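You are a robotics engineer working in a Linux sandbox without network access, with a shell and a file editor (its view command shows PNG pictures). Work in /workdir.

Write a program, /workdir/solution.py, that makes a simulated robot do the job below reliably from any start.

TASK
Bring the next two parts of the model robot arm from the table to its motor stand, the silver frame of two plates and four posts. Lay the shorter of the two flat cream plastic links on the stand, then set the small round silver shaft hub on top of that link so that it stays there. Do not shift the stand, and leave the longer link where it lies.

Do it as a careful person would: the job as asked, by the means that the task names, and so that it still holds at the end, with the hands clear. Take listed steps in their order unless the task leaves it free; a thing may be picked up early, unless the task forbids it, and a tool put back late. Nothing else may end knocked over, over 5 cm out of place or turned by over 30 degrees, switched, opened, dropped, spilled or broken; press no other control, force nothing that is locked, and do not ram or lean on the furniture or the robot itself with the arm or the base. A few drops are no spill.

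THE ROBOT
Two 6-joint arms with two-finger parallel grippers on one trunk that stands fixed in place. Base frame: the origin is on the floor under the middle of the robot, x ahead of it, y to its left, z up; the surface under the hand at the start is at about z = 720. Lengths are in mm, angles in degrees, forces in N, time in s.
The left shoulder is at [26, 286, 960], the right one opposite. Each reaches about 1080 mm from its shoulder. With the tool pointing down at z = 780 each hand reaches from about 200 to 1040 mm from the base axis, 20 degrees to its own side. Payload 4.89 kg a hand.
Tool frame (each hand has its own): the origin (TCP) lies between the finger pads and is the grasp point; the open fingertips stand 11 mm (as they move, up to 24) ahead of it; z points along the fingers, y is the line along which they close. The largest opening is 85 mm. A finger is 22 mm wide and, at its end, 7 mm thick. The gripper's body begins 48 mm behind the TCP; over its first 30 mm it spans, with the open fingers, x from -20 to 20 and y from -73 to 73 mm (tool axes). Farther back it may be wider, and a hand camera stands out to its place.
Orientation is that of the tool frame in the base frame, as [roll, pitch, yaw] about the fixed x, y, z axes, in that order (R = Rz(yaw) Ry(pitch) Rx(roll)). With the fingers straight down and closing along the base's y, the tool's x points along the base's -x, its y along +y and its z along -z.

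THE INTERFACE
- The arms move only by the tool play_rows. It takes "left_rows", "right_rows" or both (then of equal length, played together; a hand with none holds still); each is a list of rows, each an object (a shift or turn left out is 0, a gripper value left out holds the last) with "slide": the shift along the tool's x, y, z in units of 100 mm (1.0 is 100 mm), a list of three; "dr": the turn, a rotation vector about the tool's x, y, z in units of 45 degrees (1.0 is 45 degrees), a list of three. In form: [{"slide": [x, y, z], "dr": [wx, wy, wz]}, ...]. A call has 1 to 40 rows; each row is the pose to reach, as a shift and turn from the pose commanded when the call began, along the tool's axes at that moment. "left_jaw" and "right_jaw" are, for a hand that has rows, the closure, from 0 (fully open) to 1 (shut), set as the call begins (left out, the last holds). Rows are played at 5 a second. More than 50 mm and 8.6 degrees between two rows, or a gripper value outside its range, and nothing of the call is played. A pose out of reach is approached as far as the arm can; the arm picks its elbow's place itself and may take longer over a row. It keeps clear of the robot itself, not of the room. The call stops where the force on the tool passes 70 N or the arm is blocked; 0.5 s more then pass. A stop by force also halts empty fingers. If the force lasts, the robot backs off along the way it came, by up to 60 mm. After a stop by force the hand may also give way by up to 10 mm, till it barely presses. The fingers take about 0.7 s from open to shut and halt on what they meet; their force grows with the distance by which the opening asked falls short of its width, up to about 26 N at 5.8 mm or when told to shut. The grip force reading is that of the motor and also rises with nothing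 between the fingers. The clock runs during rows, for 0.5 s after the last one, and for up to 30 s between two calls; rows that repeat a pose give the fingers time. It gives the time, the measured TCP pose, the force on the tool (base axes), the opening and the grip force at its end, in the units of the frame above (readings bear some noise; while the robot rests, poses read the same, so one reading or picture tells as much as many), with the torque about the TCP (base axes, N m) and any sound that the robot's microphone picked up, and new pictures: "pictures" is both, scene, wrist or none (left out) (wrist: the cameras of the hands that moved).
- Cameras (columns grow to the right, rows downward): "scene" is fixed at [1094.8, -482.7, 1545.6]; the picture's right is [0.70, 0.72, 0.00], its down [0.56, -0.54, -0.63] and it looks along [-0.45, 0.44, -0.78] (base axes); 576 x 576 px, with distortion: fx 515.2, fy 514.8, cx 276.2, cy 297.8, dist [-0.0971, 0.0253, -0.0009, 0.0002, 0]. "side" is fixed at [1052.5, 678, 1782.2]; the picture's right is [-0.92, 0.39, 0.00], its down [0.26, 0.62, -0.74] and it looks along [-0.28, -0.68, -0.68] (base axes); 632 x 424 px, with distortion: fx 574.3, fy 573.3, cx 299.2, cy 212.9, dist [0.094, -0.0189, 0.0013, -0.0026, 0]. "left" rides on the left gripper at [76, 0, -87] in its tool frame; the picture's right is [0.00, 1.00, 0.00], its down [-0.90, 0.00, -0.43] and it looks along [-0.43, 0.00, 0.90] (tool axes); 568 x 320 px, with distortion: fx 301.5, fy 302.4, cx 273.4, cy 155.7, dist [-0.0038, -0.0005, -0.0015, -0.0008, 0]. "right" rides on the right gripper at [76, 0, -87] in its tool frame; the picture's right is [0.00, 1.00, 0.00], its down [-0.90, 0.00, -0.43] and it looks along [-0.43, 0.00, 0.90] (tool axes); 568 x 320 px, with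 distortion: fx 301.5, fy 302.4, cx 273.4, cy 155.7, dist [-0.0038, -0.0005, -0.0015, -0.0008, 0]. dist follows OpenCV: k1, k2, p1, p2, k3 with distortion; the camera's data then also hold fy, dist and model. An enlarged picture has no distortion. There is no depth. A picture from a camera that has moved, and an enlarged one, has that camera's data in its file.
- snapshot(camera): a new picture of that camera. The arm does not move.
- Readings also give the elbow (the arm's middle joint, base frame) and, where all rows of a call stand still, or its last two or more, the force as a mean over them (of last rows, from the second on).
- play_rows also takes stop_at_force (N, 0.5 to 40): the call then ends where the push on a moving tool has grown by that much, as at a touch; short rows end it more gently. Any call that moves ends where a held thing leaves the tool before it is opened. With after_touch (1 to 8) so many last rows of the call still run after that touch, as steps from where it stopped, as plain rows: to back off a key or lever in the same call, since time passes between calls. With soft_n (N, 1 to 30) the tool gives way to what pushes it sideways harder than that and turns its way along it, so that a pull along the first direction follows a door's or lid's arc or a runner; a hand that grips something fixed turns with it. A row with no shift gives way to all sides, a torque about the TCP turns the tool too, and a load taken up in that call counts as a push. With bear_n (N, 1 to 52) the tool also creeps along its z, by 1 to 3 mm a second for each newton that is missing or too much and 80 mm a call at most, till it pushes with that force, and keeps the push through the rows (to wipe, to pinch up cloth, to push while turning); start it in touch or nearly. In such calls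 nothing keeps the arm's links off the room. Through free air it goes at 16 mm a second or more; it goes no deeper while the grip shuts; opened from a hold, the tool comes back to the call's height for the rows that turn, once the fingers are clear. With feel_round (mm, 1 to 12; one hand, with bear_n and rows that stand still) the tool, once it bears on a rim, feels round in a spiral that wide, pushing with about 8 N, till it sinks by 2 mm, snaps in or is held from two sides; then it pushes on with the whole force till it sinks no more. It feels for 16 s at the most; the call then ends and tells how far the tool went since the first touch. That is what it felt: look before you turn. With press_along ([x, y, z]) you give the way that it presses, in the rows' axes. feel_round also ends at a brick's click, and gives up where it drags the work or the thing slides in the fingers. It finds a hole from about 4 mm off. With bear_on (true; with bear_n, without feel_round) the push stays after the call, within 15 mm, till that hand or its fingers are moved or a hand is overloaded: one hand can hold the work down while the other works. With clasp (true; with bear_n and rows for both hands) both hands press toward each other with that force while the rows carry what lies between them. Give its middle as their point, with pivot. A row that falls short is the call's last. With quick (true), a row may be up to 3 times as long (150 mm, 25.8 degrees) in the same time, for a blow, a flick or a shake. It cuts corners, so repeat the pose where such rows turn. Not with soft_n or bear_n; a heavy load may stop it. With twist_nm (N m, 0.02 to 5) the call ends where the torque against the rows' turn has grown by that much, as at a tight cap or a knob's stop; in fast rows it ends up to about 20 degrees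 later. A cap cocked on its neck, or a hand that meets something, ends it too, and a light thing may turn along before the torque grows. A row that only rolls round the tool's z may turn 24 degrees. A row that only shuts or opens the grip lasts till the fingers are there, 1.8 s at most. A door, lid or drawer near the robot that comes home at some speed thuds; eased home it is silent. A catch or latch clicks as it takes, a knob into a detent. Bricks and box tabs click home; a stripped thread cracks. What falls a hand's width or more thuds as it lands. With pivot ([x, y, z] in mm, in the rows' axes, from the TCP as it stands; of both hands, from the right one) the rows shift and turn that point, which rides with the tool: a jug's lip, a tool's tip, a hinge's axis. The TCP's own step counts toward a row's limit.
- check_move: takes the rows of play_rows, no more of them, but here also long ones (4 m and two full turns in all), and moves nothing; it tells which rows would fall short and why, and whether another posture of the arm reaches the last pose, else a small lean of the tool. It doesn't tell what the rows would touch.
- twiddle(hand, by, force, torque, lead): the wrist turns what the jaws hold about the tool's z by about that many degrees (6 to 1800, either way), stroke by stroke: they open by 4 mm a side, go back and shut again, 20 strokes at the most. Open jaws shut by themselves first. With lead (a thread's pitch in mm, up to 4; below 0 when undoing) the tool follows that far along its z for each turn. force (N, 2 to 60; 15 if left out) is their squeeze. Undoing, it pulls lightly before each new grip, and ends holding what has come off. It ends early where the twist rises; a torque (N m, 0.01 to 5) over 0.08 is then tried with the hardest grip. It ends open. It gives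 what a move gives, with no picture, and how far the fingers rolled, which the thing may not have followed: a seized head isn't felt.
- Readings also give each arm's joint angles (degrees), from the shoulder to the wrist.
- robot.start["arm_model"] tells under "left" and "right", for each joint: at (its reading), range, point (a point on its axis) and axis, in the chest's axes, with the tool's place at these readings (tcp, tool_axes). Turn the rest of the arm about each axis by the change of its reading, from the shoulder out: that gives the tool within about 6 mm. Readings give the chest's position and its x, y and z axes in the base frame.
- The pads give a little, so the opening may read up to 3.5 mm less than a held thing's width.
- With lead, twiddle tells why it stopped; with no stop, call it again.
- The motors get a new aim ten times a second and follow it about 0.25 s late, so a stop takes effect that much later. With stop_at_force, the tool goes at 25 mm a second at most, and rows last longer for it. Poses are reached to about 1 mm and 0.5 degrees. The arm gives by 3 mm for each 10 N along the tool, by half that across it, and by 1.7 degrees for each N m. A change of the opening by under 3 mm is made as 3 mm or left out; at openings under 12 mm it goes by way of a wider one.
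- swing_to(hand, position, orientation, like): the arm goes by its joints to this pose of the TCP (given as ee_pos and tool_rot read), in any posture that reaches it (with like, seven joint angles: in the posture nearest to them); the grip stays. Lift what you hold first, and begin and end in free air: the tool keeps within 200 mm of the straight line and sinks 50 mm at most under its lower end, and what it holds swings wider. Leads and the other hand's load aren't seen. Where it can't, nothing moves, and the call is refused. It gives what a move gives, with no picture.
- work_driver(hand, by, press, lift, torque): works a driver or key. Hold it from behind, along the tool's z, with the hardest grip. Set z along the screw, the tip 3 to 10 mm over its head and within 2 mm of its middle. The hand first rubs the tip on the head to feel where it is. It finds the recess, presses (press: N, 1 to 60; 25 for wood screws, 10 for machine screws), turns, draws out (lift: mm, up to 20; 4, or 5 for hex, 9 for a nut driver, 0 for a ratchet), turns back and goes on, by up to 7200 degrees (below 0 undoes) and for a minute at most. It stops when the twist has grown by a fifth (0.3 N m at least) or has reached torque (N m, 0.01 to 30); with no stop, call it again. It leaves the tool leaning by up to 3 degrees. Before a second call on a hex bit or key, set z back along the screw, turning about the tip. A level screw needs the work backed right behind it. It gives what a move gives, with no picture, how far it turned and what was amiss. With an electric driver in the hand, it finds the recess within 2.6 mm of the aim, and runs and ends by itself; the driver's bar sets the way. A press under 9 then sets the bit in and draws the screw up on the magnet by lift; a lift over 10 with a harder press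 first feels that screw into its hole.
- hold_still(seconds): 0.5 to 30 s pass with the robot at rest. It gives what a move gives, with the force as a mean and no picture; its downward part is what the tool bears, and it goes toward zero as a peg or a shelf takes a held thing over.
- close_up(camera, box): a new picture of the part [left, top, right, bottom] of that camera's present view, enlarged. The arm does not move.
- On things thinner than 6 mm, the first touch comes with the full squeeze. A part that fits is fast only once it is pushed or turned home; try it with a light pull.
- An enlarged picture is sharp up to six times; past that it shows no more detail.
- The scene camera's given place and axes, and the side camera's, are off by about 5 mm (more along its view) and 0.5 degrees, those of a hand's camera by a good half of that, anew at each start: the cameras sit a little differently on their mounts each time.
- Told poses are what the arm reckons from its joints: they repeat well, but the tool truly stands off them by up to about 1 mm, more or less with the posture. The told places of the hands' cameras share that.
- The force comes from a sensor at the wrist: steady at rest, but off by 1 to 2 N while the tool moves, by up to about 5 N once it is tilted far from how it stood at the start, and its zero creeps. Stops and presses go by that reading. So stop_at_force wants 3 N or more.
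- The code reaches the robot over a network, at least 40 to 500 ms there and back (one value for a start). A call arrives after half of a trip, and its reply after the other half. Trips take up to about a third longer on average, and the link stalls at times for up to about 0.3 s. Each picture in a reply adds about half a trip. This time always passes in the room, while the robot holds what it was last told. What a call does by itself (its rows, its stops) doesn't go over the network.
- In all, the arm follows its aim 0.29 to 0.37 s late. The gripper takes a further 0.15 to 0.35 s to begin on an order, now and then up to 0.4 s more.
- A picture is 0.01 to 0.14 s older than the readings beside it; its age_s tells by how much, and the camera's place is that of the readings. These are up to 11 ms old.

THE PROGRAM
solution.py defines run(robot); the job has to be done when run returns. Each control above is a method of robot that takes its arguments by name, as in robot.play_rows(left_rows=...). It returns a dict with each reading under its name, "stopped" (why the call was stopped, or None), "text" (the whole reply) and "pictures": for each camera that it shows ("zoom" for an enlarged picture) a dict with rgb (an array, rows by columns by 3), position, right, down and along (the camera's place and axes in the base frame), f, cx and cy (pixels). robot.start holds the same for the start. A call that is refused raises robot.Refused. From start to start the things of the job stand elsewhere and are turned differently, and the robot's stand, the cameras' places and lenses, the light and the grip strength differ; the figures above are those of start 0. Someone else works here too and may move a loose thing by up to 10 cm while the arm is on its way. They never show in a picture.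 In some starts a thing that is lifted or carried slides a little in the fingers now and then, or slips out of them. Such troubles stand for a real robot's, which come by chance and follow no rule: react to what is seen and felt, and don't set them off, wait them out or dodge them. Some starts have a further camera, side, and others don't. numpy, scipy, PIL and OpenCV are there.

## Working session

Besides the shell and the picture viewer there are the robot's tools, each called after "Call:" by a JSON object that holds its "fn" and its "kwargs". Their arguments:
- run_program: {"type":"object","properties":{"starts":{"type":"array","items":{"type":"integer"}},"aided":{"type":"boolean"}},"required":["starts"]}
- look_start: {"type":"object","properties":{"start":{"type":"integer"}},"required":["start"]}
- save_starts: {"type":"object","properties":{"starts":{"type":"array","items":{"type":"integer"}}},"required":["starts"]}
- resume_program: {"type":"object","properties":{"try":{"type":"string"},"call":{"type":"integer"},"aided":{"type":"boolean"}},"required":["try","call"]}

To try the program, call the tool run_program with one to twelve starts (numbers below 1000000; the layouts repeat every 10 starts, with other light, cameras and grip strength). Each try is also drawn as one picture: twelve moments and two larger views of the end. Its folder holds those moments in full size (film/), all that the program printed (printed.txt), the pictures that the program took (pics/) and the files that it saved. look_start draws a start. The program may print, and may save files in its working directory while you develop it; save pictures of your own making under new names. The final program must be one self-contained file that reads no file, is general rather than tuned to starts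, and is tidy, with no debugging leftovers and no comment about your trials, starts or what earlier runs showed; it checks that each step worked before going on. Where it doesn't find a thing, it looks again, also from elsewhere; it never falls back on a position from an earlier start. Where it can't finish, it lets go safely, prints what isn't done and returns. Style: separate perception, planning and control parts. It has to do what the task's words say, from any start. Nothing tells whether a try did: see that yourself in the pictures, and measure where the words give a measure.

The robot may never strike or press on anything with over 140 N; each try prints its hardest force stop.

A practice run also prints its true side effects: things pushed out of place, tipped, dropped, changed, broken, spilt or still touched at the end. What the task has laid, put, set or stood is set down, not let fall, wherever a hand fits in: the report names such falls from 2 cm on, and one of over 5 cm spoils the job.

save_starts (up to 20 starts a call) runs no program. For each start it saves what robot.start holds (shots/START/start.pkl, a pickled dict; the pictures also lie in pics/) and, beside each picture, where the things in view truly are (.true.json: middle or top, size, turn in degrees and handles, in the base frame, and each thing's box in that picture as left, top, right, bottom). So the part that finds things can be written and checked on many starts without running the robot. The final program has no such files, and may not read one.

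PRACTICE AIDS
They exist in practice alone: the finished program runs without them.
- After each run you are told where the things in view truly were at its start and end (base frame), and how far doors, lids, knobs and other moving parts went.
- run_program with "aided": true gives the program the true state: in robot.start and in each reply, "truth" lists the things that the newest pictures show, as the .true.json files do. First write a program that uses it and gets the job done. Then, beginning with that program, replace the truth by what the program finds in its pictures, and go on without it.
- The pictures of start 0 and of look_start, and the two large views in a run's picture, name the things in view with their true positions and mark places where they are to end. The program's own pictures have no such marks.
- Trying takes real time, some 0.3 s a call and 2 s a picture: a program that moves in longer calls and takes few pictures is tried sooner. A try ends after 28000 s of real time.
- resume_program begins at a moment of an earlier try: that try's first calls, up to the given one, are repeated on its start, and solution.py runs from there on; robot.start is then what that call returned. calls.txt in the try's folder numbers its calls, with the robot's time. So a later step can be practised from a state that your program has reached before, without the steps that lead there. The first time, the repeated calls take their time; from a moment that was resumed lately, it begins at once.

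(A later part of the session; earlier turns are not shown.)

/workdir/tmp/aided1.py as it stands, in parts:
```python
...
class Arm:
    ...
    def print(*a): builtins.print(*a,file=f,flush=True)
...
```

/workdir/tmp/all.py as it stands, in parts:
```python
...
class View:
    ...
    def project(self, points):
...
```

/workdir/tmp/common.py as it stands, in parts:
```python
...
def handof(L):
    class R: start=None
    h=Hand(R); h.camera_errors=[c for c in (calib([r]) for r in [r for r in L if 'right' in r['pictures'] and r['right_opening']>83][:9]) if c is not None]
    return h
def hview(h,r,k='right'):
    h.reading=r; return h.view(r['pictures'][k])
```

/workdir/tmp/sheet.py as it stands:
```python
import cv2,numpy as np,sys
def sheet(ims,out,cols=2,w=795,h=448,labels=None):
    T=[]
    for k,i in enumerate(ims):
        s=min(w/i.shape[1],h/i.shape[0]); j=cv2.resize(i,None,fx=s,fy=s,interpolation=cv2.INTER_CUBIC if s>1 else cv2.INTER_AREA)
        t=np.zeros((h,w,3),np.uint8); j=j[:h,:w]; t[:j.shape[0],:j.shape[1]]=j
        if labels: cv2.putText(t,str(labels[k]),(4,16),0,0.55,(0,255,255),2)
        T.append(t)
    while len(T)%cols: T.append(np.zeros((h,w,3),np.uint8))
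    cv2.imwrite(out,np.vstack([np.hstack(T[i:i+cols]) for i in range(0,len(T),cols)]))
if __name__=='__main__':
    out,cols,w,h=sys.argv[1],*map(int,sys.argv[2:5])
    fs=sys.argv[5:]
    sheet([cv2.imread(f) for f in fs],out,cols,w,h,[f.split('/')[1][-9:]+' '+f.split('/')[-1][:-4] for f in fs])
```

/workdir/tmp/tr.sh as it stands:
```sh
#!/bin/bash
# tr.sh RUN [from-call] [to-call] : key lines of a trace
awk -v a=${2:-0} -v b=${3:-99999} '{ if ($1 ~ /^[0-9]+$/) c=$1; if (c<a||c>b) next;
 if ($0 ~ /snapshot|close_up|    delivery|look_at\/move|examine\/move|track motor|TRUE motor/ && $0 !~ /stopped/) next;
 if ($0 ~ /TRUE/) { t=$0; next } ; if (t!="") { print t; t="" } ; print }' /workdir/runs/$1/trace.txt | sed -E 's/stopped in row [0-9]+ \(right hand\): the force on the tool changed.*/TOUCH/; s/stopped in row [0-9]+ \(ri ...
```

Call:
{"fn": "run_program", "kwargs": {"starts": [70,71,72,73,74,75,76,77,78,79], "aided": true}}

```text
start 70: the program ran to its end; ended at 183 s after 113 calls; force stops 0; side effects: link short tipped; link short was dropped, not set down; picture: runs/021_start70/film.png
truly, at the start (base frame, mm): short link middle [653.0, -132.0, 728.0], turned -164.0 degrees; motor stand middle [997.0, -146.0, 799.0], turned -98.0 degrees; shaft hub middle [622.0, 30.0, 726.0], turned 55.0 degrees; long link middle [600.0, -421.0, 728.0], turned -90.0 degrees; printed wheel middle [772.0, -252.0, 760.0], turned to 0.0 degrees (shut 0.0, open 360.0); test probe middle [754.0, -360.0, 726.0], turned -90.0 degrees; USB cable middle [862.0, -329.0, 735.0]; wire connector middle [980.0, -230.0, 881.0], turned -102.0 degrees; red meter lead middle [840.0, -515.0, 726.0]; power supply plug middle [775.0, 98.0, 757.0], turned -90.0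 degrees; motor test rig middle [772.0, -180.0, 751.0], turned -90.0 degrees; USB plug middle [848.0, -198.0, 752.0], turned -96.0 degrees; left outlet box switch middle [776.0, 162.0, 750.0], turned to 10.0 degrees (shut -10.0, open 10.0); meter dial middle [940.0, -346.0, 755.0], turned to 0.0 degrees (shut 0.0, open 270.0); power supply cord middle [749.0, 53.0, 735.0]; direction switch middle [789.0, -125.0, 756.0], turned to -0.0 degrees (shut -25.0, open 25.0)
truly, at the end (base frame, mm): short link middle [728.0, -169.0, 750.0], turned 23.0 degrees; motor stand middle [997.0, -146.0, 799.0], turned -98.0 degrees; shaft hub middle [622.0, 30.0, 726.0], turned 55.0 degrees; printed wheel middle [772.0, -252.0, 760.0], turned to 0.0 degrees (shut 0.0, open 360.0); speed knob middle [759.0, -118.0, 752.0], turned to 0.0 degrees (shut 0.0, open 270.0); motor test rig middle [772.0, -180.0, 751.0], turned -90.0 degrees; long link middle [600.0, -421.0, 728.0], turned -90.0 degrees; direction switch middle [789.0, -125.0, 756.0], turned to -0.0 degrees (shut -25.0, open 25.0); test probe middle [754.0, -360.0, 726.0], turned -90.0 degrees; USB plug middle [848.0, -198.0, 752.0], turned -96.0 degrees; wire connector middle [980.0, -230.0, 881.0], turned -102.0 degrees; black meter lead middle [840.0, -160.0, 732.0]
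truly, parts that move: printed wheel turns from 0 (shut) to 360 (open) degrees: 0 at the start, 0 to 0 on the way, 0 at the end; left outlet box switch turns from -10 (shut) to 10 (open) degrees: 10 at the start, 10 to 10 on the way, 10 at the end; meter dial turns from 0 (shut) to 270 (open) degrees: 0 at the start, 0 to 0 on the way, 0 at the end; direction switch turns from -25 (shut) to 25 (open) degrees: -0 at the start, -0 to -0 on the way, -0 at the end; speed knob turns from 0 (shut) to 270 (open) degrees: 0 at the start, 0 to 0 on the way, 0 at the end; space bar slides from 0 (shut) to 2 (open) mm: -0 at the start, -0 to -0 on the way, -0 at the end; test button slides from 0 (shut) to 2 (open) mm: -0 at the start, -0 to -0 on the way, -0 at the end; voltage trimmer turns from 0 (shut) to 240 (open) degrees: 120 at the start, 120 to 120 on the way, 120 at the end
dropped short link -> [([728.0, -169.0, 750.0], 23.0, 90)]
Trying again: drop.
Not done, neither part is in place: the short link wasn't found.

start 71: the program ran to its end; ended at 269 s after 159 calls; force stops 0; side effects: none; picture: runs/021_start71/film.png
truly, at the start (base frame, mm): short link middle [552.0, 68.0, 728.0], turned -61.0 degrees; motor stand middle [997.0, -46.0, 799.0], turned -98.0 degrees; shaft hub middle [515.0, -59.0, 726.0], turned 30.0 degrees; printed wheel middle [772.0, -152.0, 760.0], turned to 0.0 degrees (shut 0.0, open 360.0); long link middle [600.0, -321.0, 728.0], turned -90.0 degrees; test probe middle [754.0, -260.0, 726.0], turned -90.0 degrees; motor test rig middle [772.0, -80.0, 751.0], turned -90.0 degrees; speed knob middle [759.0, -18.0, 752.0], turned to 0.0 degrees (shut 0.0, open 270.0); direction switch middle [789.0,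 -25.0, 756.0], turned to -0.0 degrees (shut -25.0, open 25.0); USB plug middle [848.0, -98.0, 752.0], turned -96.0 degrees; left outlet box switch middle [776.0, 262.0, 750.0], turned to 10.0 degrees (shut -10.0, open 10.0); power supply plug middle [775.0, 198.0, 757.0], turned -90.0 degrees; USB cable middle [862.0, -229.0, 735.0]; wire connector middle [980.0, -130.0, 881.0], turned -102.0 degrees; black meter lead middle [840.0, -60.0, 732.0]; link wire middle [868.0, -39.0, 731.0], turned -96.0 degrees
truly, at the end (base frame, mm): short link middle [995.0, -48.0, 887.0], turned -117.0 degrees; motor stand middle [997.0, -46.0, 799.0], turned -98.0 degrees; shaft hub middle [1010.0, -19.0, 902.0], turned -40.0 degrees; long link middle [600.0, -321.0, 728.0], turned -90.0 degrees; printed wheel middle [772.0, -152.0, 760.0], turned to 0.0 degrees (shut 0.0, open 360.0); test probe middle [754.0, -260.0, 726.0], turned -90.0 degrees; motor test rig middle [772.0, -80.0, 751.0], turned -90.0 degrees; speed knob middle [759.0, -18.0, 752.0], turned to 0.0 degrees (shut 0.0, open 270.0); USB cable middle [862.0, -229.0, 735.0]
truly, parts that move: printed wheel turns from 0 (shut) to 360 (open) degrees: 0 at the start, 0 to 0 on the way, 0 at the end; speed knob turns from 0 (shut) to 270 (open) degrees: 0 at the start, 0 to 0 on the way, 0 at the end; direction switch turns from -25 (shut) to 25 (open) degrees: -0 at the start, -0 to -0 on the way, -0 at the end; left outlet box switch turns from -10 (shut) to 10 (open) degrees: 10 at the start, 10 to 10 on the way, 10 at the end; space bar slides from 0 (shut) to 2 (open) mm: -0 at the start, -0 to -0 on the way, -0 at the end; meter dial turns from 0 (shut) to 270 (open) degrees: 0 at the start, 0 to 0 on the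 way, 0 at the end; enter key slides from 0 (shut) to 2 (open) mm: -0 at the start, -0 to -0 on the way, -0 at the end; test button slides from 0 (shut) to 2 (open) mm: -0 at the start, -0 to -0 on the way, -0 at the end
dropped short link -> [([719.0, 9.0, 731.0], -111.0, 9)]
Trying again: drop.
Trying again: the part slipped out of the fingers.
Done: the short link lies on the stand and the shaft hub stands on it.

start 72: the program ran to its end; ended at 285 s after 153 calls; force stops 0; side effects: none; picture: runs/021_start72/film.png
truly, at the start (base frame, mm): short link middle [533.0, -6.0, 728.0], turned 67.0 degrees; motor stand middle [997.0, -96.0, 799.0], turned -98.0 degrees; shaft hub middle [646.0, 2.0, 726.0], turned -69.0 degrees; power supply plug middle [775.0, 148.0, 757.0], turned -90.0 degrees; left outlet box switch middle [776.0, 212.0, 750.0], turned to 10.0 degrees (shut -10.0, open 10.0); power supply cord middle [749.0, 103.0, 735.0]; long link middle [600.0, -371.0, 728.0], turned -90.0 degrees; printed wheel middle [772.0, -202.0, 760.0], turned to 0.0 degrees (shut 0.0, open 360.0)
truly, at the end (base frame, mm): short link middle [994.0, -101.0, 887.0], turned -120.0 degrees; motor stand middle [997.0, -96.0, 799.0], turned -98.0 degrees; shaft hub middle [1011.0, -72.0, 902.0], turned -70.0 degrees; printed wheel middle [772.0, -202.0, 760.0], turned to 0.0 degrees (shut 0.0, open 360.0); long link middle [600.0, -371.0, 728.0], turned -90.0 degrees; test probe middle [754.0, -310.0, 726.0], turned -90.0 degrees; motor test rig middle [772.0, -130.0, 751.0], turned -90.0 degrees; speed knob middle [759.0, -68.0, 752.0], turned to 0.0 degrees (shut 0.0, open 270.0); direction switch middle [789.0, -75.0, 756.0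], turned to -0.0 degrees (shut -25.0, open 25.0); USB plug middle [848.0, -148.0, 752.0], turned -96.0 degrees; wire connector middle [980.0, -180.0, 881.0], turned -102.0 degrees
truly, parts that move: left outlet box switch turns from -10 (shut) to 10 (open) degrees: 10 at the start, 10 to 10 on the way, 10 at the end; printed wheel turns from 0 (shut) to 360 (open) degrees: 0 at the start, 0 to 0 on the way, 0 at the end; meter dial turns from 0 (shut) to 270 (open) degrees: 0 at the start, 0 to 0 on the way, 0 at the end; space bar slides from 0 (shut) to 2 (open) mm: -0 at the start, -0 to -0 on the way, -0 at the end; speed knob turns from 0 (shut) to 270 (open) degrees: 0 at the start, 0 to 0 on the way, 0 at the end; direction switch turns from -25 (shut) to 25 (open) degrees: -0 at the start, -0 to -0 on the way, -0 at the end; test button slides from 0 (shut) to 2 (open) mm: -0 at the start, -0 to -0 on the way, -0 at the end; voltage trimmer turns from 0 (shut) to 240 (open) degrees: 120 at the start, 120 to 120 on the way, 120 at the end
dropped short link -> [([865.0, -75.0, 740.0], 82.0, 176)]
Trying again: drop.
Done: the short link lies on the stand and the shaft hub stands on it.

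start 73: the program ran to its end; ended at 240 s after 138 calls; force stops 0; side effects: link short tipped; link short was dropped, not set down; picture: runs/021_start73/film.png
truly, at the start (base frame, mm): short link middle [457.0, -64.0, 728.0], turned 107.0 degrees; motor stand middle [947.0, -146.0, 799.0], turned -98.0 degrees; shaft hub middle [459.0, 134.0, 726.0], turned 92.0 degrees; printed wheel middle [722.0, -252.0, 760.0], turned to 0.0 degrees (shut 0.0, open 360.0); speed knob middle [709.0, -118.0, 752.0], turned to 0.0 degrees (shut 0.0, open 270.0); motor test rig middle [722.0, -180.0, 751.0], turned -90.0 degrees; left outlet box switch middle [726.0, 162.0, 750.0], turned to 10.0 degrees (shut -10.0, open 10.0); direction switch middle [739.0, -125.0, 756.0], turned to -0.0 degrees (shut -25.0, open 25.0); wire connector middle [930.0, -230.0, 881.0], turned -102.0 degrees; USB plug middle [798.0, -198.0, 752.0], turned -96.0 degrees; power supply plug middle [725.0, 98.0, 757.0], turned -90.0 degrees; test probe middle [704.0, -360.0, 726.0], turned -90.0 degrees; black meter lead middle [790.0, -160.0, 732.0]; USB cable middle [812.0, -329.0, 735.0]; link wire middle [818.0, -139.0, 731.0], turned -96.0 degrees; link wire middle [823.0, -144.0, 731.0], turned -96.0 degrees
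truly, at the end (base frame, mm): short link middle [769.0, -149.0, 739.0], turned 74.0 degrees; motor stand middle [947.0, -146.0, 799.0], turned -98.0 degrees; shaft hub middle [459.0, 134.0, 726.0], turned 92.0 degrees; printed wheel middle [722.0, -252.0, 760.0], turned to -0.0 degrees (shut 0.0, open 360.0); speed knob middle [709.0, -118.0, 752.0], turned to 0.0 degrees (shut 0.0, open 270.0); motor test rig middle [722.0, -180.0, 751.0], turned -90.0 degrees; direction switch middle [739.0, -125.0, 756.0], turned to 0.0 degrees (shut -25.0, open 25.0); wire connector middle [930.0, -230.0, 881.0], turned -102.0 degrees; USB plug middle [794.0, -200.0, 752.0], turned -93.0 degrees; test probe middle [704.0, -360.0, 726.0], turned -90.0 degrees; long link middle [550.0, -421.0, 728.0], turned -90.0 degrees; black meter lead middle [789.0, -160.0, 732.0]; USB cable middle [810.0, -331.0, 734.0]; link wire middle [812.0, -141.0, 731.0], turned -93.0 degrees; link wire middle [817.0, -145.0, 731.0], turned -93.0 degrees; link wire middle [822.0, -150.0, 731.0], turned -93.0 degrees
truly, parts that move: printed wheel turns from 0 (shut) to 360 (open) degrees: 0 at the start, 0 to 0 on the way, -0 at the end; speed knob turns from 0 (shut) to 270 (open) degrees: 0 at the start, 0 to 0 on the way, 0 at the end; left outlet box switch turns from -10 (shut) to 10 (open) degrees: 10 at the start, 10 to 10 on the way, 10 at the end; direction switch turns from -25 (shut) to 25 (open) degrees: -0 at the start, -0 to -0 on the way, 0 at the end; meter dial turns from 0 (shut) to 270 (open) degrees: 0 at the start, 0 to 0 on the way, 0 at the end; space bar slides from 0 (shut) to 2 (open) mm: -0 at the start, -0 to -0 on the way, -0 at the end; test button slides from 0 (shut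) to 2 (open) mm: -0 at the start, -0 to -0 on the way, -0 at the end; voltage trimmer turns from 0 (shut) to 240 (open) degrees: 120 at the start, 120 to 120 on the way, 120 at the end
dropped short link -> [([772.0, -146.0, 739.0], 75.0, 152)]
Trying again: drop.
Trying again: something is in the way of the fingers at the short link.
Trying again: something is in the way of the fingers at the short link.
Trying again: something is in the way of the fingers at the short link.
Trying again: something is in the way of the fingers at the short link.
Trying again: something is in the way of the fingers at the short link.
Trying again: something is in the way of the fingers at the short link.
Trying again: something is in the way of the fingers at the short link.
Trying again: something is in the way of the fingers at the short link.
Not done, neither part is in place: the short link couldn't be picked up the right way.

start 74: the program ran to its end; ended at 266 s after 153 calls; force stops 0; side effects: none; picture: runs/021_start74/film.png
truly, at the start (base frame, mm): short link middle [573.0, -263.0, 728.0], turned 141.0 degrees; motor stand middle [997.0, -146.0, 799.0], turned -98.0 degrees; shaft hub middle [619.0, -167.0, 726.0], turned 2.0 degrees; long link middle [600.0, -421.0, 728.0], turned -90.0 degrees; power supply plug middle [775.0, 98.0, 757.0], turned -90.0 degrees; test probe middle [754.0, -360.0, 726.0], turned -90.0 degrees; power supply cord middle [749.0, 53.0, 735.0]; left outlet box switch middle [776.0, 162.0, 750.0], turned to 10.0 degrees (shut -10.0, open 10.0); red meter lead middle [840.0, -515.0, 726.0]; insulated screwdriver middle [744.0, -733.0, 726.0], turned 180.0 degrees; printed wheel middle [772.0, -252.0,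 760.0], turned to 0.0 degrees (shut 0.0, open 360.0)
truly, at the end (base frame, mm): short link middle [999.0, -141.0, 887.0], turned 65.0 degrees; motor stand middle [997.0, -146.0, 799.0], turned -98.0 degrees; shaft hub middle [985.0, -171.0, 902.0], turned 2.0 degrees; printed wheel middle [772.0, -252.0, 760.0], turned to -0.1 degrees (shut 0.0, open 360.0); speed knob middle [759.0, -118.0, 752.0], turned to 0.0 degrees (shut 0.0, open 270.0); motor test rig middle [772.0, -180.0, 751.0], turned -90.0 degrees; long link middle [600.0, -421.0, 728.0], turned -90.0 degrees; direction switch middle [789.0, -125.0, 756.0], turned to -0.0 degrees (shut -25.0, open 25.0); test probe middle [754.0, -360.0, 726.0], turned -90.0 degrees; USB plug middle [848.0, -198.0, 752.0], turned -96.0 degrees; wire connector middle [980.0, -230.0, 881.0], turned -102.0 degrees
truly, parts that move: left outlet box switch turns from -10 (shut) to 10 (open) degrees: 10 at the start, 10 to 10 on the way, 10 at the end; printed wheel turns from 0 (shut) to 360 (open) degrees: 0 at the start, -0.1 to 0 on the way, -0.1 at the end; meter dial turns from 0 (shut) to 270 (open) degrees: 0 at the start, 0 to 0 on the way, 0 at the end; space bar slides from 0 (shut) to 2 (open) mm: -0 at the start, -0 to -0 on the way, -0 at the end; speed knob turns from 0 (shut) to 270 (open) degrees: 0 at the start, 0 to 0 on the way, 0 at the end; direction switch turns from -25 (shut) to 25 (open) degrees: -0 at the start, -0 to -0 on the way, -0 at the end; test button slides from 0 (shut) to 2 (open) mm: -0 at the start, -0 to -0 on the way, -0 at the end; voltage trimmer turns from 0 (shut) to 240 (open) degrees: 120 at the start, 120 to 120 on the way, 120 at the end
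dropped short link -> [([830.0, -279.0, 727.0], -157.0, 174)]
Trying again: drop.
Done: the short link lies on the stand and the shaft hub stands on it.

start 75: the program ran to its end; ended at 251 s after 134 calls; force stops 0; side effects: rig toggle was changed; link short was dropped, not set down; picture: runs/021_start75/film.png
truly, at the start (base frame, mm): short link middle [601.0, -144.0, 728.0], turned -127.0 degrees; motor stand middle [1047.0, -146.0, 799.0], turned -98.0 degrees; shaft hub middle [707.0, -13.0, 726.0], turned -149.0 degrees; long link middle [650.0, -421.0, 728.0], turned -90.0 degrees; printed wheel middle [822.0, -252.0, 760.0], turned to 0.0 degrees (shut 0.0, open 360.0); test probe middle [804.0, -360.0, 726.0], turned -90.0 degrees; USB cable middle [912.0, -329.0, 735.0]; motor test rig middle [822.0, -180.0, 751.0], turned -90.0 degrees; USB plug middle [898.0, -198.0, 752.0], turned -96.0 degrees; red meter lead middle [890.0, -515.0, 726.0]; speed knob middle [809.0, -118.0, 752.0], turned to 0.0 degrees (shut 0.0, open 270.0); direction switch middle [839.0, -125.0, 756.0], turned to -0.0 degrees (shut -25.0, open 25.0); wire connector middle [1030.0, -230.0, 881.0], turned -102.0 degrees; meter dial middle [990.0, -346.0, 755.0], turned to 0.0 degrees (shut 0.0, open 270.0); power supply plug middle [825.0, 98.0, 757.0], turned -90.0 degrees; left outlet box switch middle [826.0, 162.0, 750.0], turned to 10.0 degrees (shut -10.0, open 10.0)
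truly, at the end (base frame, mm): short link middle [874.0, -151.0, 736.0], turned -97.0 degrees; motor stand middle [1047.0, -146.0, 799.0], turned -98.0 degrees; shaft hub middle [707.0, -13.0, 726.0], turned -149.0 degrees; printed wheel middle [821.0, -252.0, 760.0], turned to -0.0 degrees (shut 0.0, open 360.0); long link middle [650.0, -421.0, 728.0], turned -90.0 degrees; speed knob middle [808.0, -118.0, 752.0], turned to 0.0 degrees (shut 0.0, open 270.0); motor test rig middle [821.0, -180.0, 751.0], turned -90.0 degrees; direction switch middle [838.0, -129.0, 756.0], turned to 25.0 degrees (shut -25.0, open 25.0); test probe middle [804.0, -360.0, 726.0], turned -90.0 degrees
truly, parts that move: printed wheel turns from 0 (shut) to 360 (open) degrees: 0 at the start, 0 to 0 on the way, -0 at the end; speed knob turns from 0 (shut) to 270 (open) degrees: 0 at the start, 0 to 0 on the way, 0 at the end; direction switch turns from -25 (shut) to 25 (open) degrees: -0 at the start, -0.2 to 25 on the way, 25 at the end; meter dial turns from 0 (shut) to 270 (open) degrees: 0 at the start, 0 to 0 on the way, 0 at the end; left outlet box switch turns from -10 (shut) to 10 (open) degrees: 10 at the start, 10 to 10 on the way, 10 at the end; test button slides from 0 (shut) to 2 (open) mm: -0 at the start, -0 to -0 on the way, -0 at the end; voltage trimmer turns from 0 (shut) to 240 (open) degrees: 120 at the start, 120 to 120 on the way, 120 at the end
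dropped short link -> [([875.0, -151.0, 737.0], -97.0, 22)]
Trying again: drop.
Trying again: something is in the way of the fingers at the short link.
Trying again: something is in the way of the fingers at the short link.
Trying again: something is in the way of the fingers at the short link.
Trying again: something is in the way of the fingers at the short link.
Trying again: something is in the way of the fingers at the short link.
Trying again: something is in the way of the fingers at the short link.
Trying again: something is in the way of the fingers at the short link.
Trying again: something is in the way of the fingers at the short link.
Not done, neither part is in place: the short link couldn't be picked up the right way.

start 76: the program ran to its end; ended at 186 s after 117 calls; force stops 0; side effects: none; picture: runs/021_start76/film.png
truly, at the start (base frame, mm): short link middle [629.0, -202.0, 728.0], turned -58.0 degrees; motor stand middle [997.0, -96.0, 799.0], turned -98.0 degrees; shaft hub middle [562.0, 63.0, 726.0], turned -109.0 degrees; power supply plug middle [775.0, 148.0, 757.0], turned -90.0 degrees; left outlet box switch middle [776.0, 212.0, 750.0], turned to 10.0 degrees (shut -10.0, open 10.0); long link middle [600.0, -371.0, 728.0], turned -90.0 degrees; power supply cord middle [749.0, 103.0, 735.0]; test probe middle [754.0, -310.0, 726.0], turned -90.0 degrees; printed wheel middle [772.0, -202.0, 760.0], turned to 0.0 degrees (shut 0.0, open 360.0); motor return lead middle [798.0, 34.0, 726.0]
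truly, at the end (base frame, mm): short link middle [995.0, -100.0, 887.0], turned -120.0 degrees; motor stand middle [997.0, -96.0, 799.0], turned -98.0 degrees; shaft hub middle [1012.0, -71.0, 902.0], turned -121.0 degrees; printed wheel middle [772.0, -202.0, 760.0], turned to 0.0 degrees (shut 0.0, open 360.0); long link middle [600.0, -371.0, 728.0], turned -90.0 degrees; test probe middle [754.0, -310.0, 726.0], turned -90.0 degrees; motor test rig middle [772.0, -130.0, 751.0], turned -90.0 degrees; speed knob middle [759.0, -68.0, 752.0], turned to 0.0 degrees (shut 0.0, open 270.0); direction switch middle [789.0, -75.0, 756.0], turned to -0.0 degrees (shut -25.0, open 25.0); USB plug middle [848.0, -148.0, 752.0], turned -96.0 degrees; wire connector middle [980.0, -180.0, 881.0], turned -102.0 degrees
truly, parts that move: left outlet box switch turns from -10 (shut) to 10 (open) degrees: 10 at the start, 10 to 10 on the way, 10 at the end; printed wheel turns from 0 (shut) to 360 (open) degrees: 0 at the start, 0 to 0 on the way, 0 at the end; meter dial turns from 0 (shut) to 270 (open) degrees: 0 at the start, 0 to 0 on the way, 0 at the end; space bar slides from 0 (shut) to 2 (open) mm: -0 at the start, -0 to -0 on the way, -0 at the end; speed knob turns from 0 (shut) to 270 (open) degrees: 0 at the start, 0 to 0 on the way, 0 at the end; direction switch turns from -25 (shut) to 25 (open) degrees: -0 at the start, -0 to -0 on the way, -0 at the end; test button slides from 0 (shut) to 2 (open) mm: -0 at the start, -0 to -0 on the way, -0 at the end; voltage trimmer turns from 0 (shut) to 240 (open) degrees: 120 at the start, 120 to 120 on the way, 120 at the end
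Trying again: the part slipped out of the fingers.
Done: the short link lies on the stand and the shaft hub stands on it.

start 77: the program ran to its end; ended at 223 s after 140 calls; force stops 0; side effects: none; picture: runs/021_start77/film.png
truly, at the start (base frame, mm): short link middle [603.0, -87.0, 728.0], turned 63.0 degrees; motor stand middle [997.0, -146.0, 799.0], turned -98.0 degrees; shaft hub middle [652.0, 26.0, 726.0], turned -79.0 degrees; left outlet box switch middle [776.0, 162.0, 750.0], turned to 10.0 degrees (shut -10.0, open 10.0); power supply plug middle [775.0, 98.0, 757.0], turned -90.0 degrees; power supply cord middle [749.0, 53.0, 735.0]; long link middle [600.0, -421.0, 728.0], turned -90.0 degrees; printed wheel middle [772.0, -252.0, 760.0], turned to 0.0 degrees (shut 0.0, open 360.0); speed knob middle [759.0, -118.0, 752.0], turned to 0.0 degrees (shut 0.0, open 270.0); motor test rig middle [772.0, -180.0, 751.0], turned -90.0 degrees; direction switch middle [789.0, -125.0, 756.0], turned to -0.0 degrees (shut -25.0, open 25.0); test probe middle [754.0, -360.0, 726.0], turned -90.0 degrees; motor return lead middle [798.0, -16.0, 726.0]
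truly, at the end (base frame, mm): short link middle [1000.0, -142.0, 887.0], turned 65.0 degrees; motor stand middle [997.0, -146.0, 799.0], turned -98.0 degrees; shaft hub middle [985.0, -172.0, 902.0], turned -76.0 degrees; printed wheel middle [772.0, -252.0, 760.0], turned to 0.0 degrees (shut 0.0, open 360.0); speed knob middle [759.0, -118.0, 752.0], turned to 0.0 degrees (shut 0.0, open 270.0); long link middle [600.0, -421.0, 728.0], turned -90.0 degrees; motor test rig middle [772.0, -180.0, 751.0], turned -90.0 degrees; direction switch middle [789.0, -125.0, 756.0], turned to -0.0 degrees (shut -25.0, open 25.0); test probe middle [754.0, -360.0, 726.0], turned -90.0 degrees; USB plug middle [848.0, -198.0, 752.0], turned -96.0 degrees; wire connector middle [980.0, -230.0, 881.0], turned -102.0 degrees; black meter lead middle [840.0, -160.0, 732.0]
truly, parts that move: left outlet box switch turns from -10 (shut) to 10 (open) degrees: 10 at the start, 10 to 10 on the way, 10 at the end; printed wheel turns from 0 (shut) to 360 (open) degrees: 0 at the start, 0 to 0 on the way, 0 at the end; speed knob turns from 0 (shut) to 270 (open) degrees: 0 at the start, 0 to 0 on the way, 0 at the end; direction switch turns from -25 (shut) to 25 (open) degrees: -0 at the start, -0 to -0 on the way, -0 at the end; meter dial turns from 0 (shut) to 270 (open) degrees: 0 at the start, 0 to 0 on the way, 0 at the end; space bar slides from 0 (shut) to 2 (open) mm: -0 at the start, -0 to -0 on the way, -0 at the end; test button slides from 0 (shut) to 2 (open) mm: -0 at the start, -0 to -0 on the way, -0 at the end; voltage trimmer turns from 0 (shut) to 240 (open) degrees: 120 at the start, 120 to 120 on the way, 120 at the end
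dropped short link -> [([695.0, -115.0, 728.0], 65.0, 0)]
Trying again: drop.
Trying again: the arm was stopped on its way.
Done: the short link lies on the stand and the shaft hub stands on it.

start 78: the program ran to its end; ended at 182 s after 113 calls; force stops 0; side effects: link short tipped; link short was dropped, not set down; picture: runs/021_start78/film.png
truly, at the start (base frame, mm): short link middle [624.0, -209.0, 728.0], turned 52.0 degrees; motor stand middle [997.0, -146.0, 799.0], turned -98.0 degrees; shaft hub middle [517.0, -12.0, 726.0], turned 30.0 degrees; power supply plug middle [775.0, 98.0, 757.0], turned -90.0 degrees; left outlet box switch middle [776.0, 162.0, 750.0], turned to 10.0 degrees (shut -10.0, open 10.0); power supply cord middle [749.0, 53.0, 735.0]; long link middle [600.0, -421.0, 728.0], turned -90.0 degrees; printed wheel middle [772.0, -252.0, 760.0], turned to 0.0 degrees (shut 0.0, open 360.0); test probe middle [754.0, -360.0, 726.0], turned -90.0 degrees; motor return lead middle [798.0, -16.0, 726.0]; motor lead middle [827.0, -29.0, 726.0]; speed knob middle [759.0, -118.0, 752.0], turned to 0.0 degrees (shut 0.0, open 270.0); power supply middle [942.0, 121.0, 745.0], turned -128.0 degrees; direction switch middle [789.0, -125.0, 756.0], turned to -0.0 degrees (shut -25.0, open 25.0); motor test rig middle [772.0, -180.0, 751.0], turned -90.0 degrees; cooling fan middle [986.0, 162.0, 761.0], turned to 0.0 degrees (shut 0.0, open 360.0)
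truly, at the end (base frame, mm): short link middle [809.0, -199.0, 766.0], turned 66.0 degrees; motor stand middle [997.0, -146.0, 799.0], turned -98.0 degrees; shaft hub middle [517.0, -12.0, 726.0], turned 30.0 degrees; printed wheel middle [772.0, -252.0, 760.0], turned to 0.0 degrees (shut 0.0, open 360.0); speed knob middle [759.0, -118.0, 752.0], turned to 0.0 degrees (shut 0.0, open 270.0); motor test rig middle [772.0, -180.0, 751.0], turned -90.0 degrees; long link middle [600.0, -421.0, 728.0], turned -90.0 degrees; direction switch middle [789.0, -125.0, 756.0], turned to -0.0 degrees (shut -25.0, open 25.0); test probe middle [754.0, -360.0, 726.0], turned -90.0 degrees; USB plug middle [848.0, -198.0, 752.0], turned -96.0 degrees; wire connector middle [980.0, -230.0, 881.0], turned -102.0 degrees; black meter lead middle [839.0, -159.0, 732.0]
truly, parts that move: left outlet box switch turns from -10 (shut) to 10 (open) degrees: 10 at the start, 10 to 10 on the way, 10 at the end; printed wheel turns from 0 (shut) to 360 (open) degrees: 0 at the start, 0 to 0 on the way, 0 at the end; speed knob turns from 0 (shut) to 270 (open) degrees: 0 at the start, 0 to 0 on the way, 0 at the end; direction switch turns from -25 (shut) to 25 (open) degrees: -0 at the start, -0 to -0 on the way, -0 at the end; cooling fan turns from 0 (shut) to 360 (open) degrees: 0 at the start, 0 to 0 on the way, 0 at the end; meter dial turns from 0 (shut) to 270 (open) degrees: 0 at the start, 0 to 0 on the way, 0 at the end; space bar slides from 0 (shut) to 2 (open) mm: -0 at the start, -0 to -0 on the way, -0 at the end; test button slides from 0 (shut) to 2 (open) mm: -0 at the start, -0 to -0 on the way, -0 at the end
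dropped short link -> [([809.0, -199.0, 766.0], 66.0, 87)]
Trying again: drop.
Not done, neither part is in place: the short link wasn't found.

start 79: the program ran to its end; ended at 433 s after 246 calls; force stops 0; side effects: none; picture: runs/021_start79/film.png
truly, at the start (base frame, mm): short link middle [572.0, -133.0, 728.0], turned 103.0 degrees; motor stand middle [997.0, -96.0, 799.0], turned -98.0 degrees; shaft hub middle [654.0, 129.0, 726.0], turned 23.0 degrees; long link middle [600.0, -371.0, 728.0], turned -90.0 degrees; test probe middle [754.0, -310.0, 726.0], turned -90.0 degrees; printed wheel middle [772.0, -202.0, 760.0], turned to 0.0 degrees (shut 0.0, open 360.0); red meter lead middle [840.0, -465.0, 726.0]; USB cable middle [862.0, -279.0, 735.0]; meter dial middle [940.0, -296.0, 755.0], turned to 0.0 degrees (shut 0.0, open 270.0); motor test rig middle [772.0, -130.0, 751.0], turned -90.0 degrees; USB plug middle [848.0, -148.0, 752.0], turned -96.0 degrees; wire connector middle [980.0, -180.0, 881.0], turned -102.0 degrees; insulated screwdriver middle [744.0, -683.0, 726.0], turned 180.0 degrees; multimeter middle [958.0, -295.0, 741.0], turned -86.0 degrees; direction switch middle [789.0, -75.0, 756.0], turned to -0.0 degrees (shut -25.0, open 25.0); speed knob middle [759.0, -68.0, 752.0], turned to 0.0 degrees (shut 0.0, open 270.0)
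truly, at the end (base frame, mm): short link middle [998.0, -91.0, 887.0], turned 64.0 degrees; motor stand middle [997.0, -96.0, 799.0], turned -98.0 degrees; shaft hub middle [984.0, -119.0, 902.0], turned 93.0 degrees; printed wheel middle [772.0, -202.0, 760.0], turned to 0.0 degrees (shut 0.0, open 360.0); long link middle [600.0, -371.0, 728.0], turned -90.0 degrees; test probe middle [754.0, -310.0, 726.0], turned -90.0 degrees; motor test rig middle [772.0, -130.0, 751.0], turned -90.0 degrees; speed knob middle [759.0, -68.0, 752.0], turned to 0.0 degrees (shut 0.0, open 270.0); direction switch middle [789.0, -75.0, 756.0], turned to -0.0 degrees (shut -25.0, open 25.0); USB plug middle [848.0, -148.0, 752.0], turned -96.0 degrees; wire connector middle [980.0, -180.0, 881.0], turned -102.0 degrees; USB cable middle [862.0, -279.0, 735.0]
truly, parts that move: printed wheel turns from 0 (shut) to 360 (open) degrees: 0 at the start, 0 to 0 on the way, 0 at the end; meter dial turns from 0 (shut) to 270 (open) degrees: 0 at the start, 0 to 0 on the way, 0 at the end; direction switch turns from -25 (shut) to 25 (open) degrees: -0 at the start, -0 to -0 on the way, -0 at the end; speed knob turns from 0 (shut) to 270 (open) degrees: 0 at the start, 0 to 0 on the way, 0 at the end; space bar slides from 0 (shut) to 2 (open) mm: -0 at the start, -0 to -0 on the way, -0 at the end; test button slides from 0 (shut) to 2 (open) mm: -0 at the start, -0 to -0 on the way, -0 at the end; left outlet box switch turns from -10 (shut) to 10 (open) degrees: 10 at the start, 10 to 10 on the way, 10 at the end; voltage trimmer turns from 0 (shut) to 240 (open) degrees: 120 at the start, 120 to 120 on the way, 120 at the end
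dropped short link -> [([669.0, -176.0, 728.0], 60.0, 0)]
Trying again: drop.
Trying again: the part slipped out of the fingers.
Trying again: the part slipped out of the fingers.
Trying again: the part slipped out of the fingers.
Done: the short link lies on the stand and the shaft hub stands on it.
```

```bash
cd /workdir; tmp/tr.sh 021_start77 | grep -B6 -A2 "stopped on its way" | cut -c1-220; cat > tmp/t33.py <<'EOF'
exec(open('/workdir/tmp/common.py').read())
ims=[];lab=[]
for run in sys.argv[1:]:
    L=pickle.load(open('/workdir/runs/%s/log.pkl'%run,'rb')); h=handof(L)
    t=[t for r in L for t in r.get('truth',[]) if t['name']=='short link'][-1]; c=np.array(t['centre'],float)
    best=[]
    for r in L:
        if 'zoom' in r['pictures'] and r['call']>45:
            v=hview(h,r,'zoom'); u=v.project(c)
            if np.linalg.norm(u-[284,160])<110: best.append((r['call'],v))
    print(run,c,[b[0] for b in best])
    for k,v in best[:2]: ims.append(v.rgb[:,84:484,::-1].astype(np.uint8)); lab.append('%s %d'%(run[-2:],k))
sheet(ims,'/workdir/tmp/a.png',4,400,319,lab)
EOF
python3 tmp/t33.py 021_start70 021_start78 021_start73 021_start75 019_start61 019_start60
```

```text
 TRUE link [573, -36, 729] 84.0 0 [720, 737]
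89 135.9 put_aside/set_down/feel [565.9 -82.4 752.5] 81 54 0 w 32.0 corner 729.7 TOUCH
 TRUE link [572, -36, 729] 84.0 0 [720, 737]
90 137.7 put_aside/set_down/release [565.9 -82.4 752.6] 81 54 0 w 48.4 corner 731.1 
 TRUE link [572, -36, 728] 84.0 0 [720, 737]
91 139.0 set_down/rise/move [565.9 -82.7 787.8] 81 54 0 w 48.4 corner 766.3 
 recover RECOVERED from the arm was stopped on its way
 recognise link [572.2 -35.2 720. ] y84 t0.0 s0.76 w0.68
 grasp deliver w38 az84 lean35 cant0 sink4.1
021_start70 [ 728. -169.  750.] [74, 76, 78, 86]
021_start78 [ 809. -199.  766.] [74, 76, 86, 88]
021_start73 [ 769. -149.  739.] [74, 76, 78, 80, 86, 88, 93, 95, 101, 103, 108, 110, 116, 118, 124, 126, 131, 133]
021_start75 [ 874. -151.  736.] [74, 76, 82, 84, 90, 92, 98, 100, 106, 108, 113, 115, 120, 122, 127, 129]
019_start61 [878.  -8. 749.] [74, 76, 78, 86, 88]
019_start60 [ 876. -215.  732.] [74, 82, 84, 90, 92, 98, 100, 106, 108, 115, 117, 123, 125, 132, 134]
```

View /workdir/tmp/a.png

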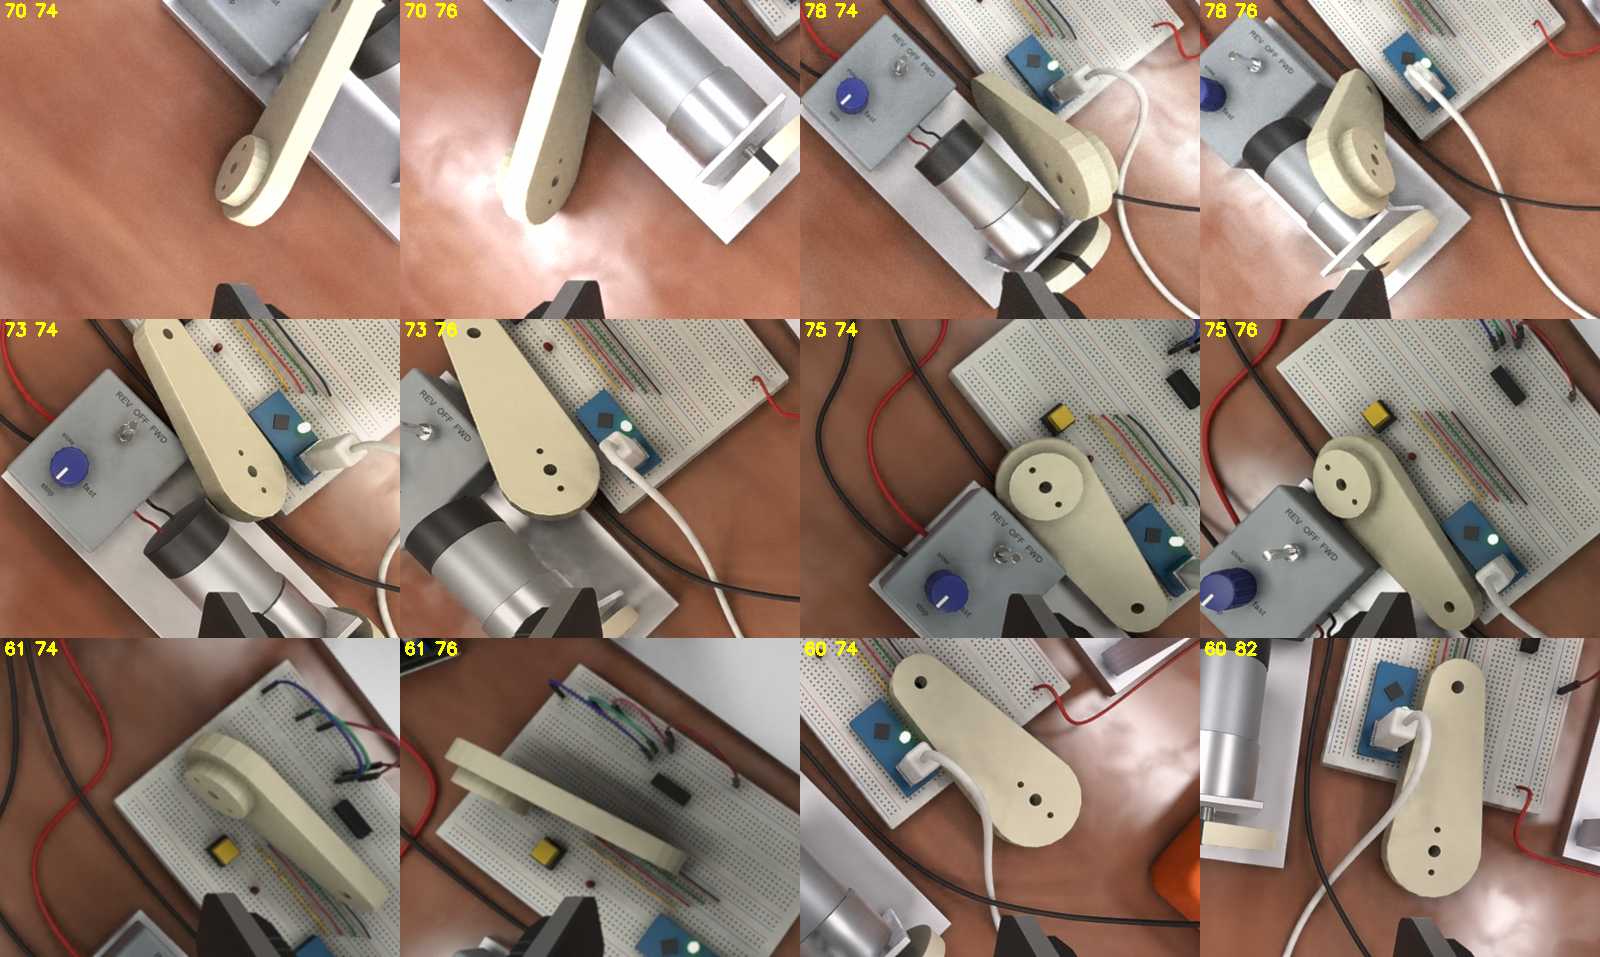

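```bash
cd /workdir && for r in 021_start73 021_start75 019_start60; do echo == $r; tmp/tr.sh $r 70 | grep -E "recognise|grasp|TOUCH" | sed -E 's/.*pick\/feel/   /; s/ recognise link//; s/ grasp put aside//; s/ w [0-9.]+//' | awk '/TOUCH/{printf " -> %s\n",$(NF-1); next} {printf "%s", $0}' | cut -c1-150; done; grep -B3 -A1 -E "stopped in row" runs/021_start77/trace.txt | grep -v TRUE | sed -n 12,30p | cut -c1-220
```

```text
== 021_start73
 None [ 775.8 -147.2 746.5] y76 t151.3 s0.81 w0.75 w38 az74 lean25 cant28 sink13.0 -> 748.2
 [ 776.2 -147. 746.1] y75 t151.1 s0.76 w0.70 w44 az73 lean0 cant29 sink13.0 -> 785.1
 [ 776.4 -147.4 746.5] y74 t151.1 s0.73 w0.62 w32 az72 lean25 cant29 sink13.0 -> 742.5
 [ 776.4 -147.6 746.1] y73 t151.2 s0.75 w0.68 w44 az71 lean25 cant28 sink13.0 -> 785.1
 [ 776.3 -147.7 746.5] y73 t151.1 s0.73 w0.64 w38 az71 lean25 cant29 sink13.0 -> 748.2
 [ 774.2 -148.4 746.9] y73 t149.2 s0.75 w0.67 w32 az71 lean25 cant30 sink13.0 -> 742.6
 [ 773.1 -148.8 747.2] y74 t148.3 s0.71 w0.64 w44 az77 lean0 cant30 sink13.0 -> 787.2
 [ 773.9 -149.6 746.8] y74 t149.4 s0.72 w0.64 w38 az72 lean25 cant30 sink13.0 -> 749.0
== 021_start75
 [ 876.8 -151.3 729.1] y-97 t20.5 s0.72 w0.62 w44 az77 lean-35 cant-20 sink11.5 -> 756.4
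 [ 877.2 -151.4 729.7] y-97 t21.6 s0.72 w0.64 w38 az77 lean0 cant-22 sink12.0 -> 755.8
 [ 877.5 -151.6 729.7] y-97 t21.8 s0.73 w0.66 w44 az77 lean-35 cant-22 sink12.0 -> 757.1
 [ 877.1 -151.4 729.3] y-97 t21.1 s0.73 w0.64 w38 az257 lean25 cant21 sink11.8 -> 755.5
 [ 877.5 -151.4 730. ] y-97 t21.7 s0.73 w0.65 w44 az89 lean25 cant-22 sink11.9 -> 760.7
 [ 876.7 -151.2 729.5] y-97 t21.1 s0.71 w0.60 w32 az83 lean-35 cant-21 sink11.1 -> 771.2
 [ 876.5 -151.4 729. ] y-97 t21.3 s0.71 w0.63 w38 az77 lean25 cant-21 sink11.8 -> 765.6
 [ 876.4 -151.2 728.9] y-97 t21.4 s0.72 w0.64 w44 az77 lean0 cant-21 sink11.8 -> 757.0
== 019_start60
 [ 877.3 -215. 739.4] y91 t176.4 s0.77 w0.63 grasp turn over w44 az97 lean55 cant-1 sink13.0 -> 741.0
 [ 877.1 -214.9 738.7] y91 t176.4 s0.75 w0.57 grasp turn over w44 az97 lean55 cant0 sink13.0 -> 740.7
 [ 876.9 -214.7 738.4] y91 t176.3 s0.75 w0.58 w32 az277 lean55 cant0 sink13.0 -> 754.9
 [ 876.6 -215.2 737.9] y91 t175.4 s0.76 w0.65 grasp turn over w44 az97 lean55 cant-2 sink13.0 -> 739.6
 [ 877. -215. 738.2] y91 t176.3 s0.75 w0.60 w32 az277 lean55 cant-0 sink13.0 -> 754.8
 [ 876.4 -215.4 738.1] y91 t175.6 s0.76 w0.64 grasp turn over w44 az97 lean55 cant-2 sink13.0 -> 740.0
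 [ 876.8 -215.6 738.6] y91 t176.4 s0.75 w0.59 w32 az277 lean55 cant1 sink13.0 -> 755.7
 [ 876.2 -215.7 738.1] y92 t175.6 s0.77 w0.66 grasp turn over w44 az97 lean55 cant-2 sink13.0 -> 739.8
--
    check_load True [ 695.4 -113.5  745.4] y65 t1.0 (0.1s)
84 129.1 bring/put_aside/move [565.9 -82.1 772.4] 80 54 -0 w 43.9 Fz 0.5 corner 750.5  
85 131.0 put_aside/set_down/move [565.7 -83.  752.8] 81 54 0 w 32.0 Fz 1.6 corner 730.0 stopped in row 2 (right hand): the held thing left the tool; the commanded  
--
88 134.7 put_aside/set_down/move [566.3 -82.5 752.6] 81 54 0 w 32.0 Fz 3.9 corner 729.8  
89 135.9 put_aside/set_down/feel [565.9 -82.4 752.5] 81 54 0 w 32.0 Fz 2.1 corner 729.7 stopped in row 3 (right hand): the force on the tool changed by as much as  
--
97 149.6 bring/pick/feel [571.3 -43.4 770.7] 84 35 0 w 58.3 Fz 0.8 corner 748.4  
98 snapshot pick/last_look/look
    track short link [571.9 -35.2 720. ] y84 t0.0 s0.83 w0.75 (0.0s)
99 152.5 bring/pick/feel [571.6 -43.2 742. ] 84 35 0 w 58.3 Fz 1.2 corner 719.7 stopped in row 9 (right hand): the force on the tool changed by as much as  
100 153.4 bring/pick/move [570.9 -44.3 745.2] 84 35 0 w 58.3 Fz 0.7 corner 722.9  
--
    track motor stand [ 997.3 -144.9  879. ] y82 t0.0 s0.83 w0.00 (0.0s)
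106 163.1 deliver/set_down/move [ 995.6 -148.5  918.6] 65 35 -0 w 38.3 Fz 0.9 corner 893.5  
107 166.0 deliver/set_down/feel [ 995.9 -148.1  905.2] 65 35 -0 w 38.3 Fz 0.6 corner 880.1 stopped in row 12 (right hand): the force on the tool changed by as much as 
--
121 191.8 bring/pick/feel [652.1  24.7 773. ] 50 25 -0 w 39.2 Fz 0.6 corner 747.6  
```

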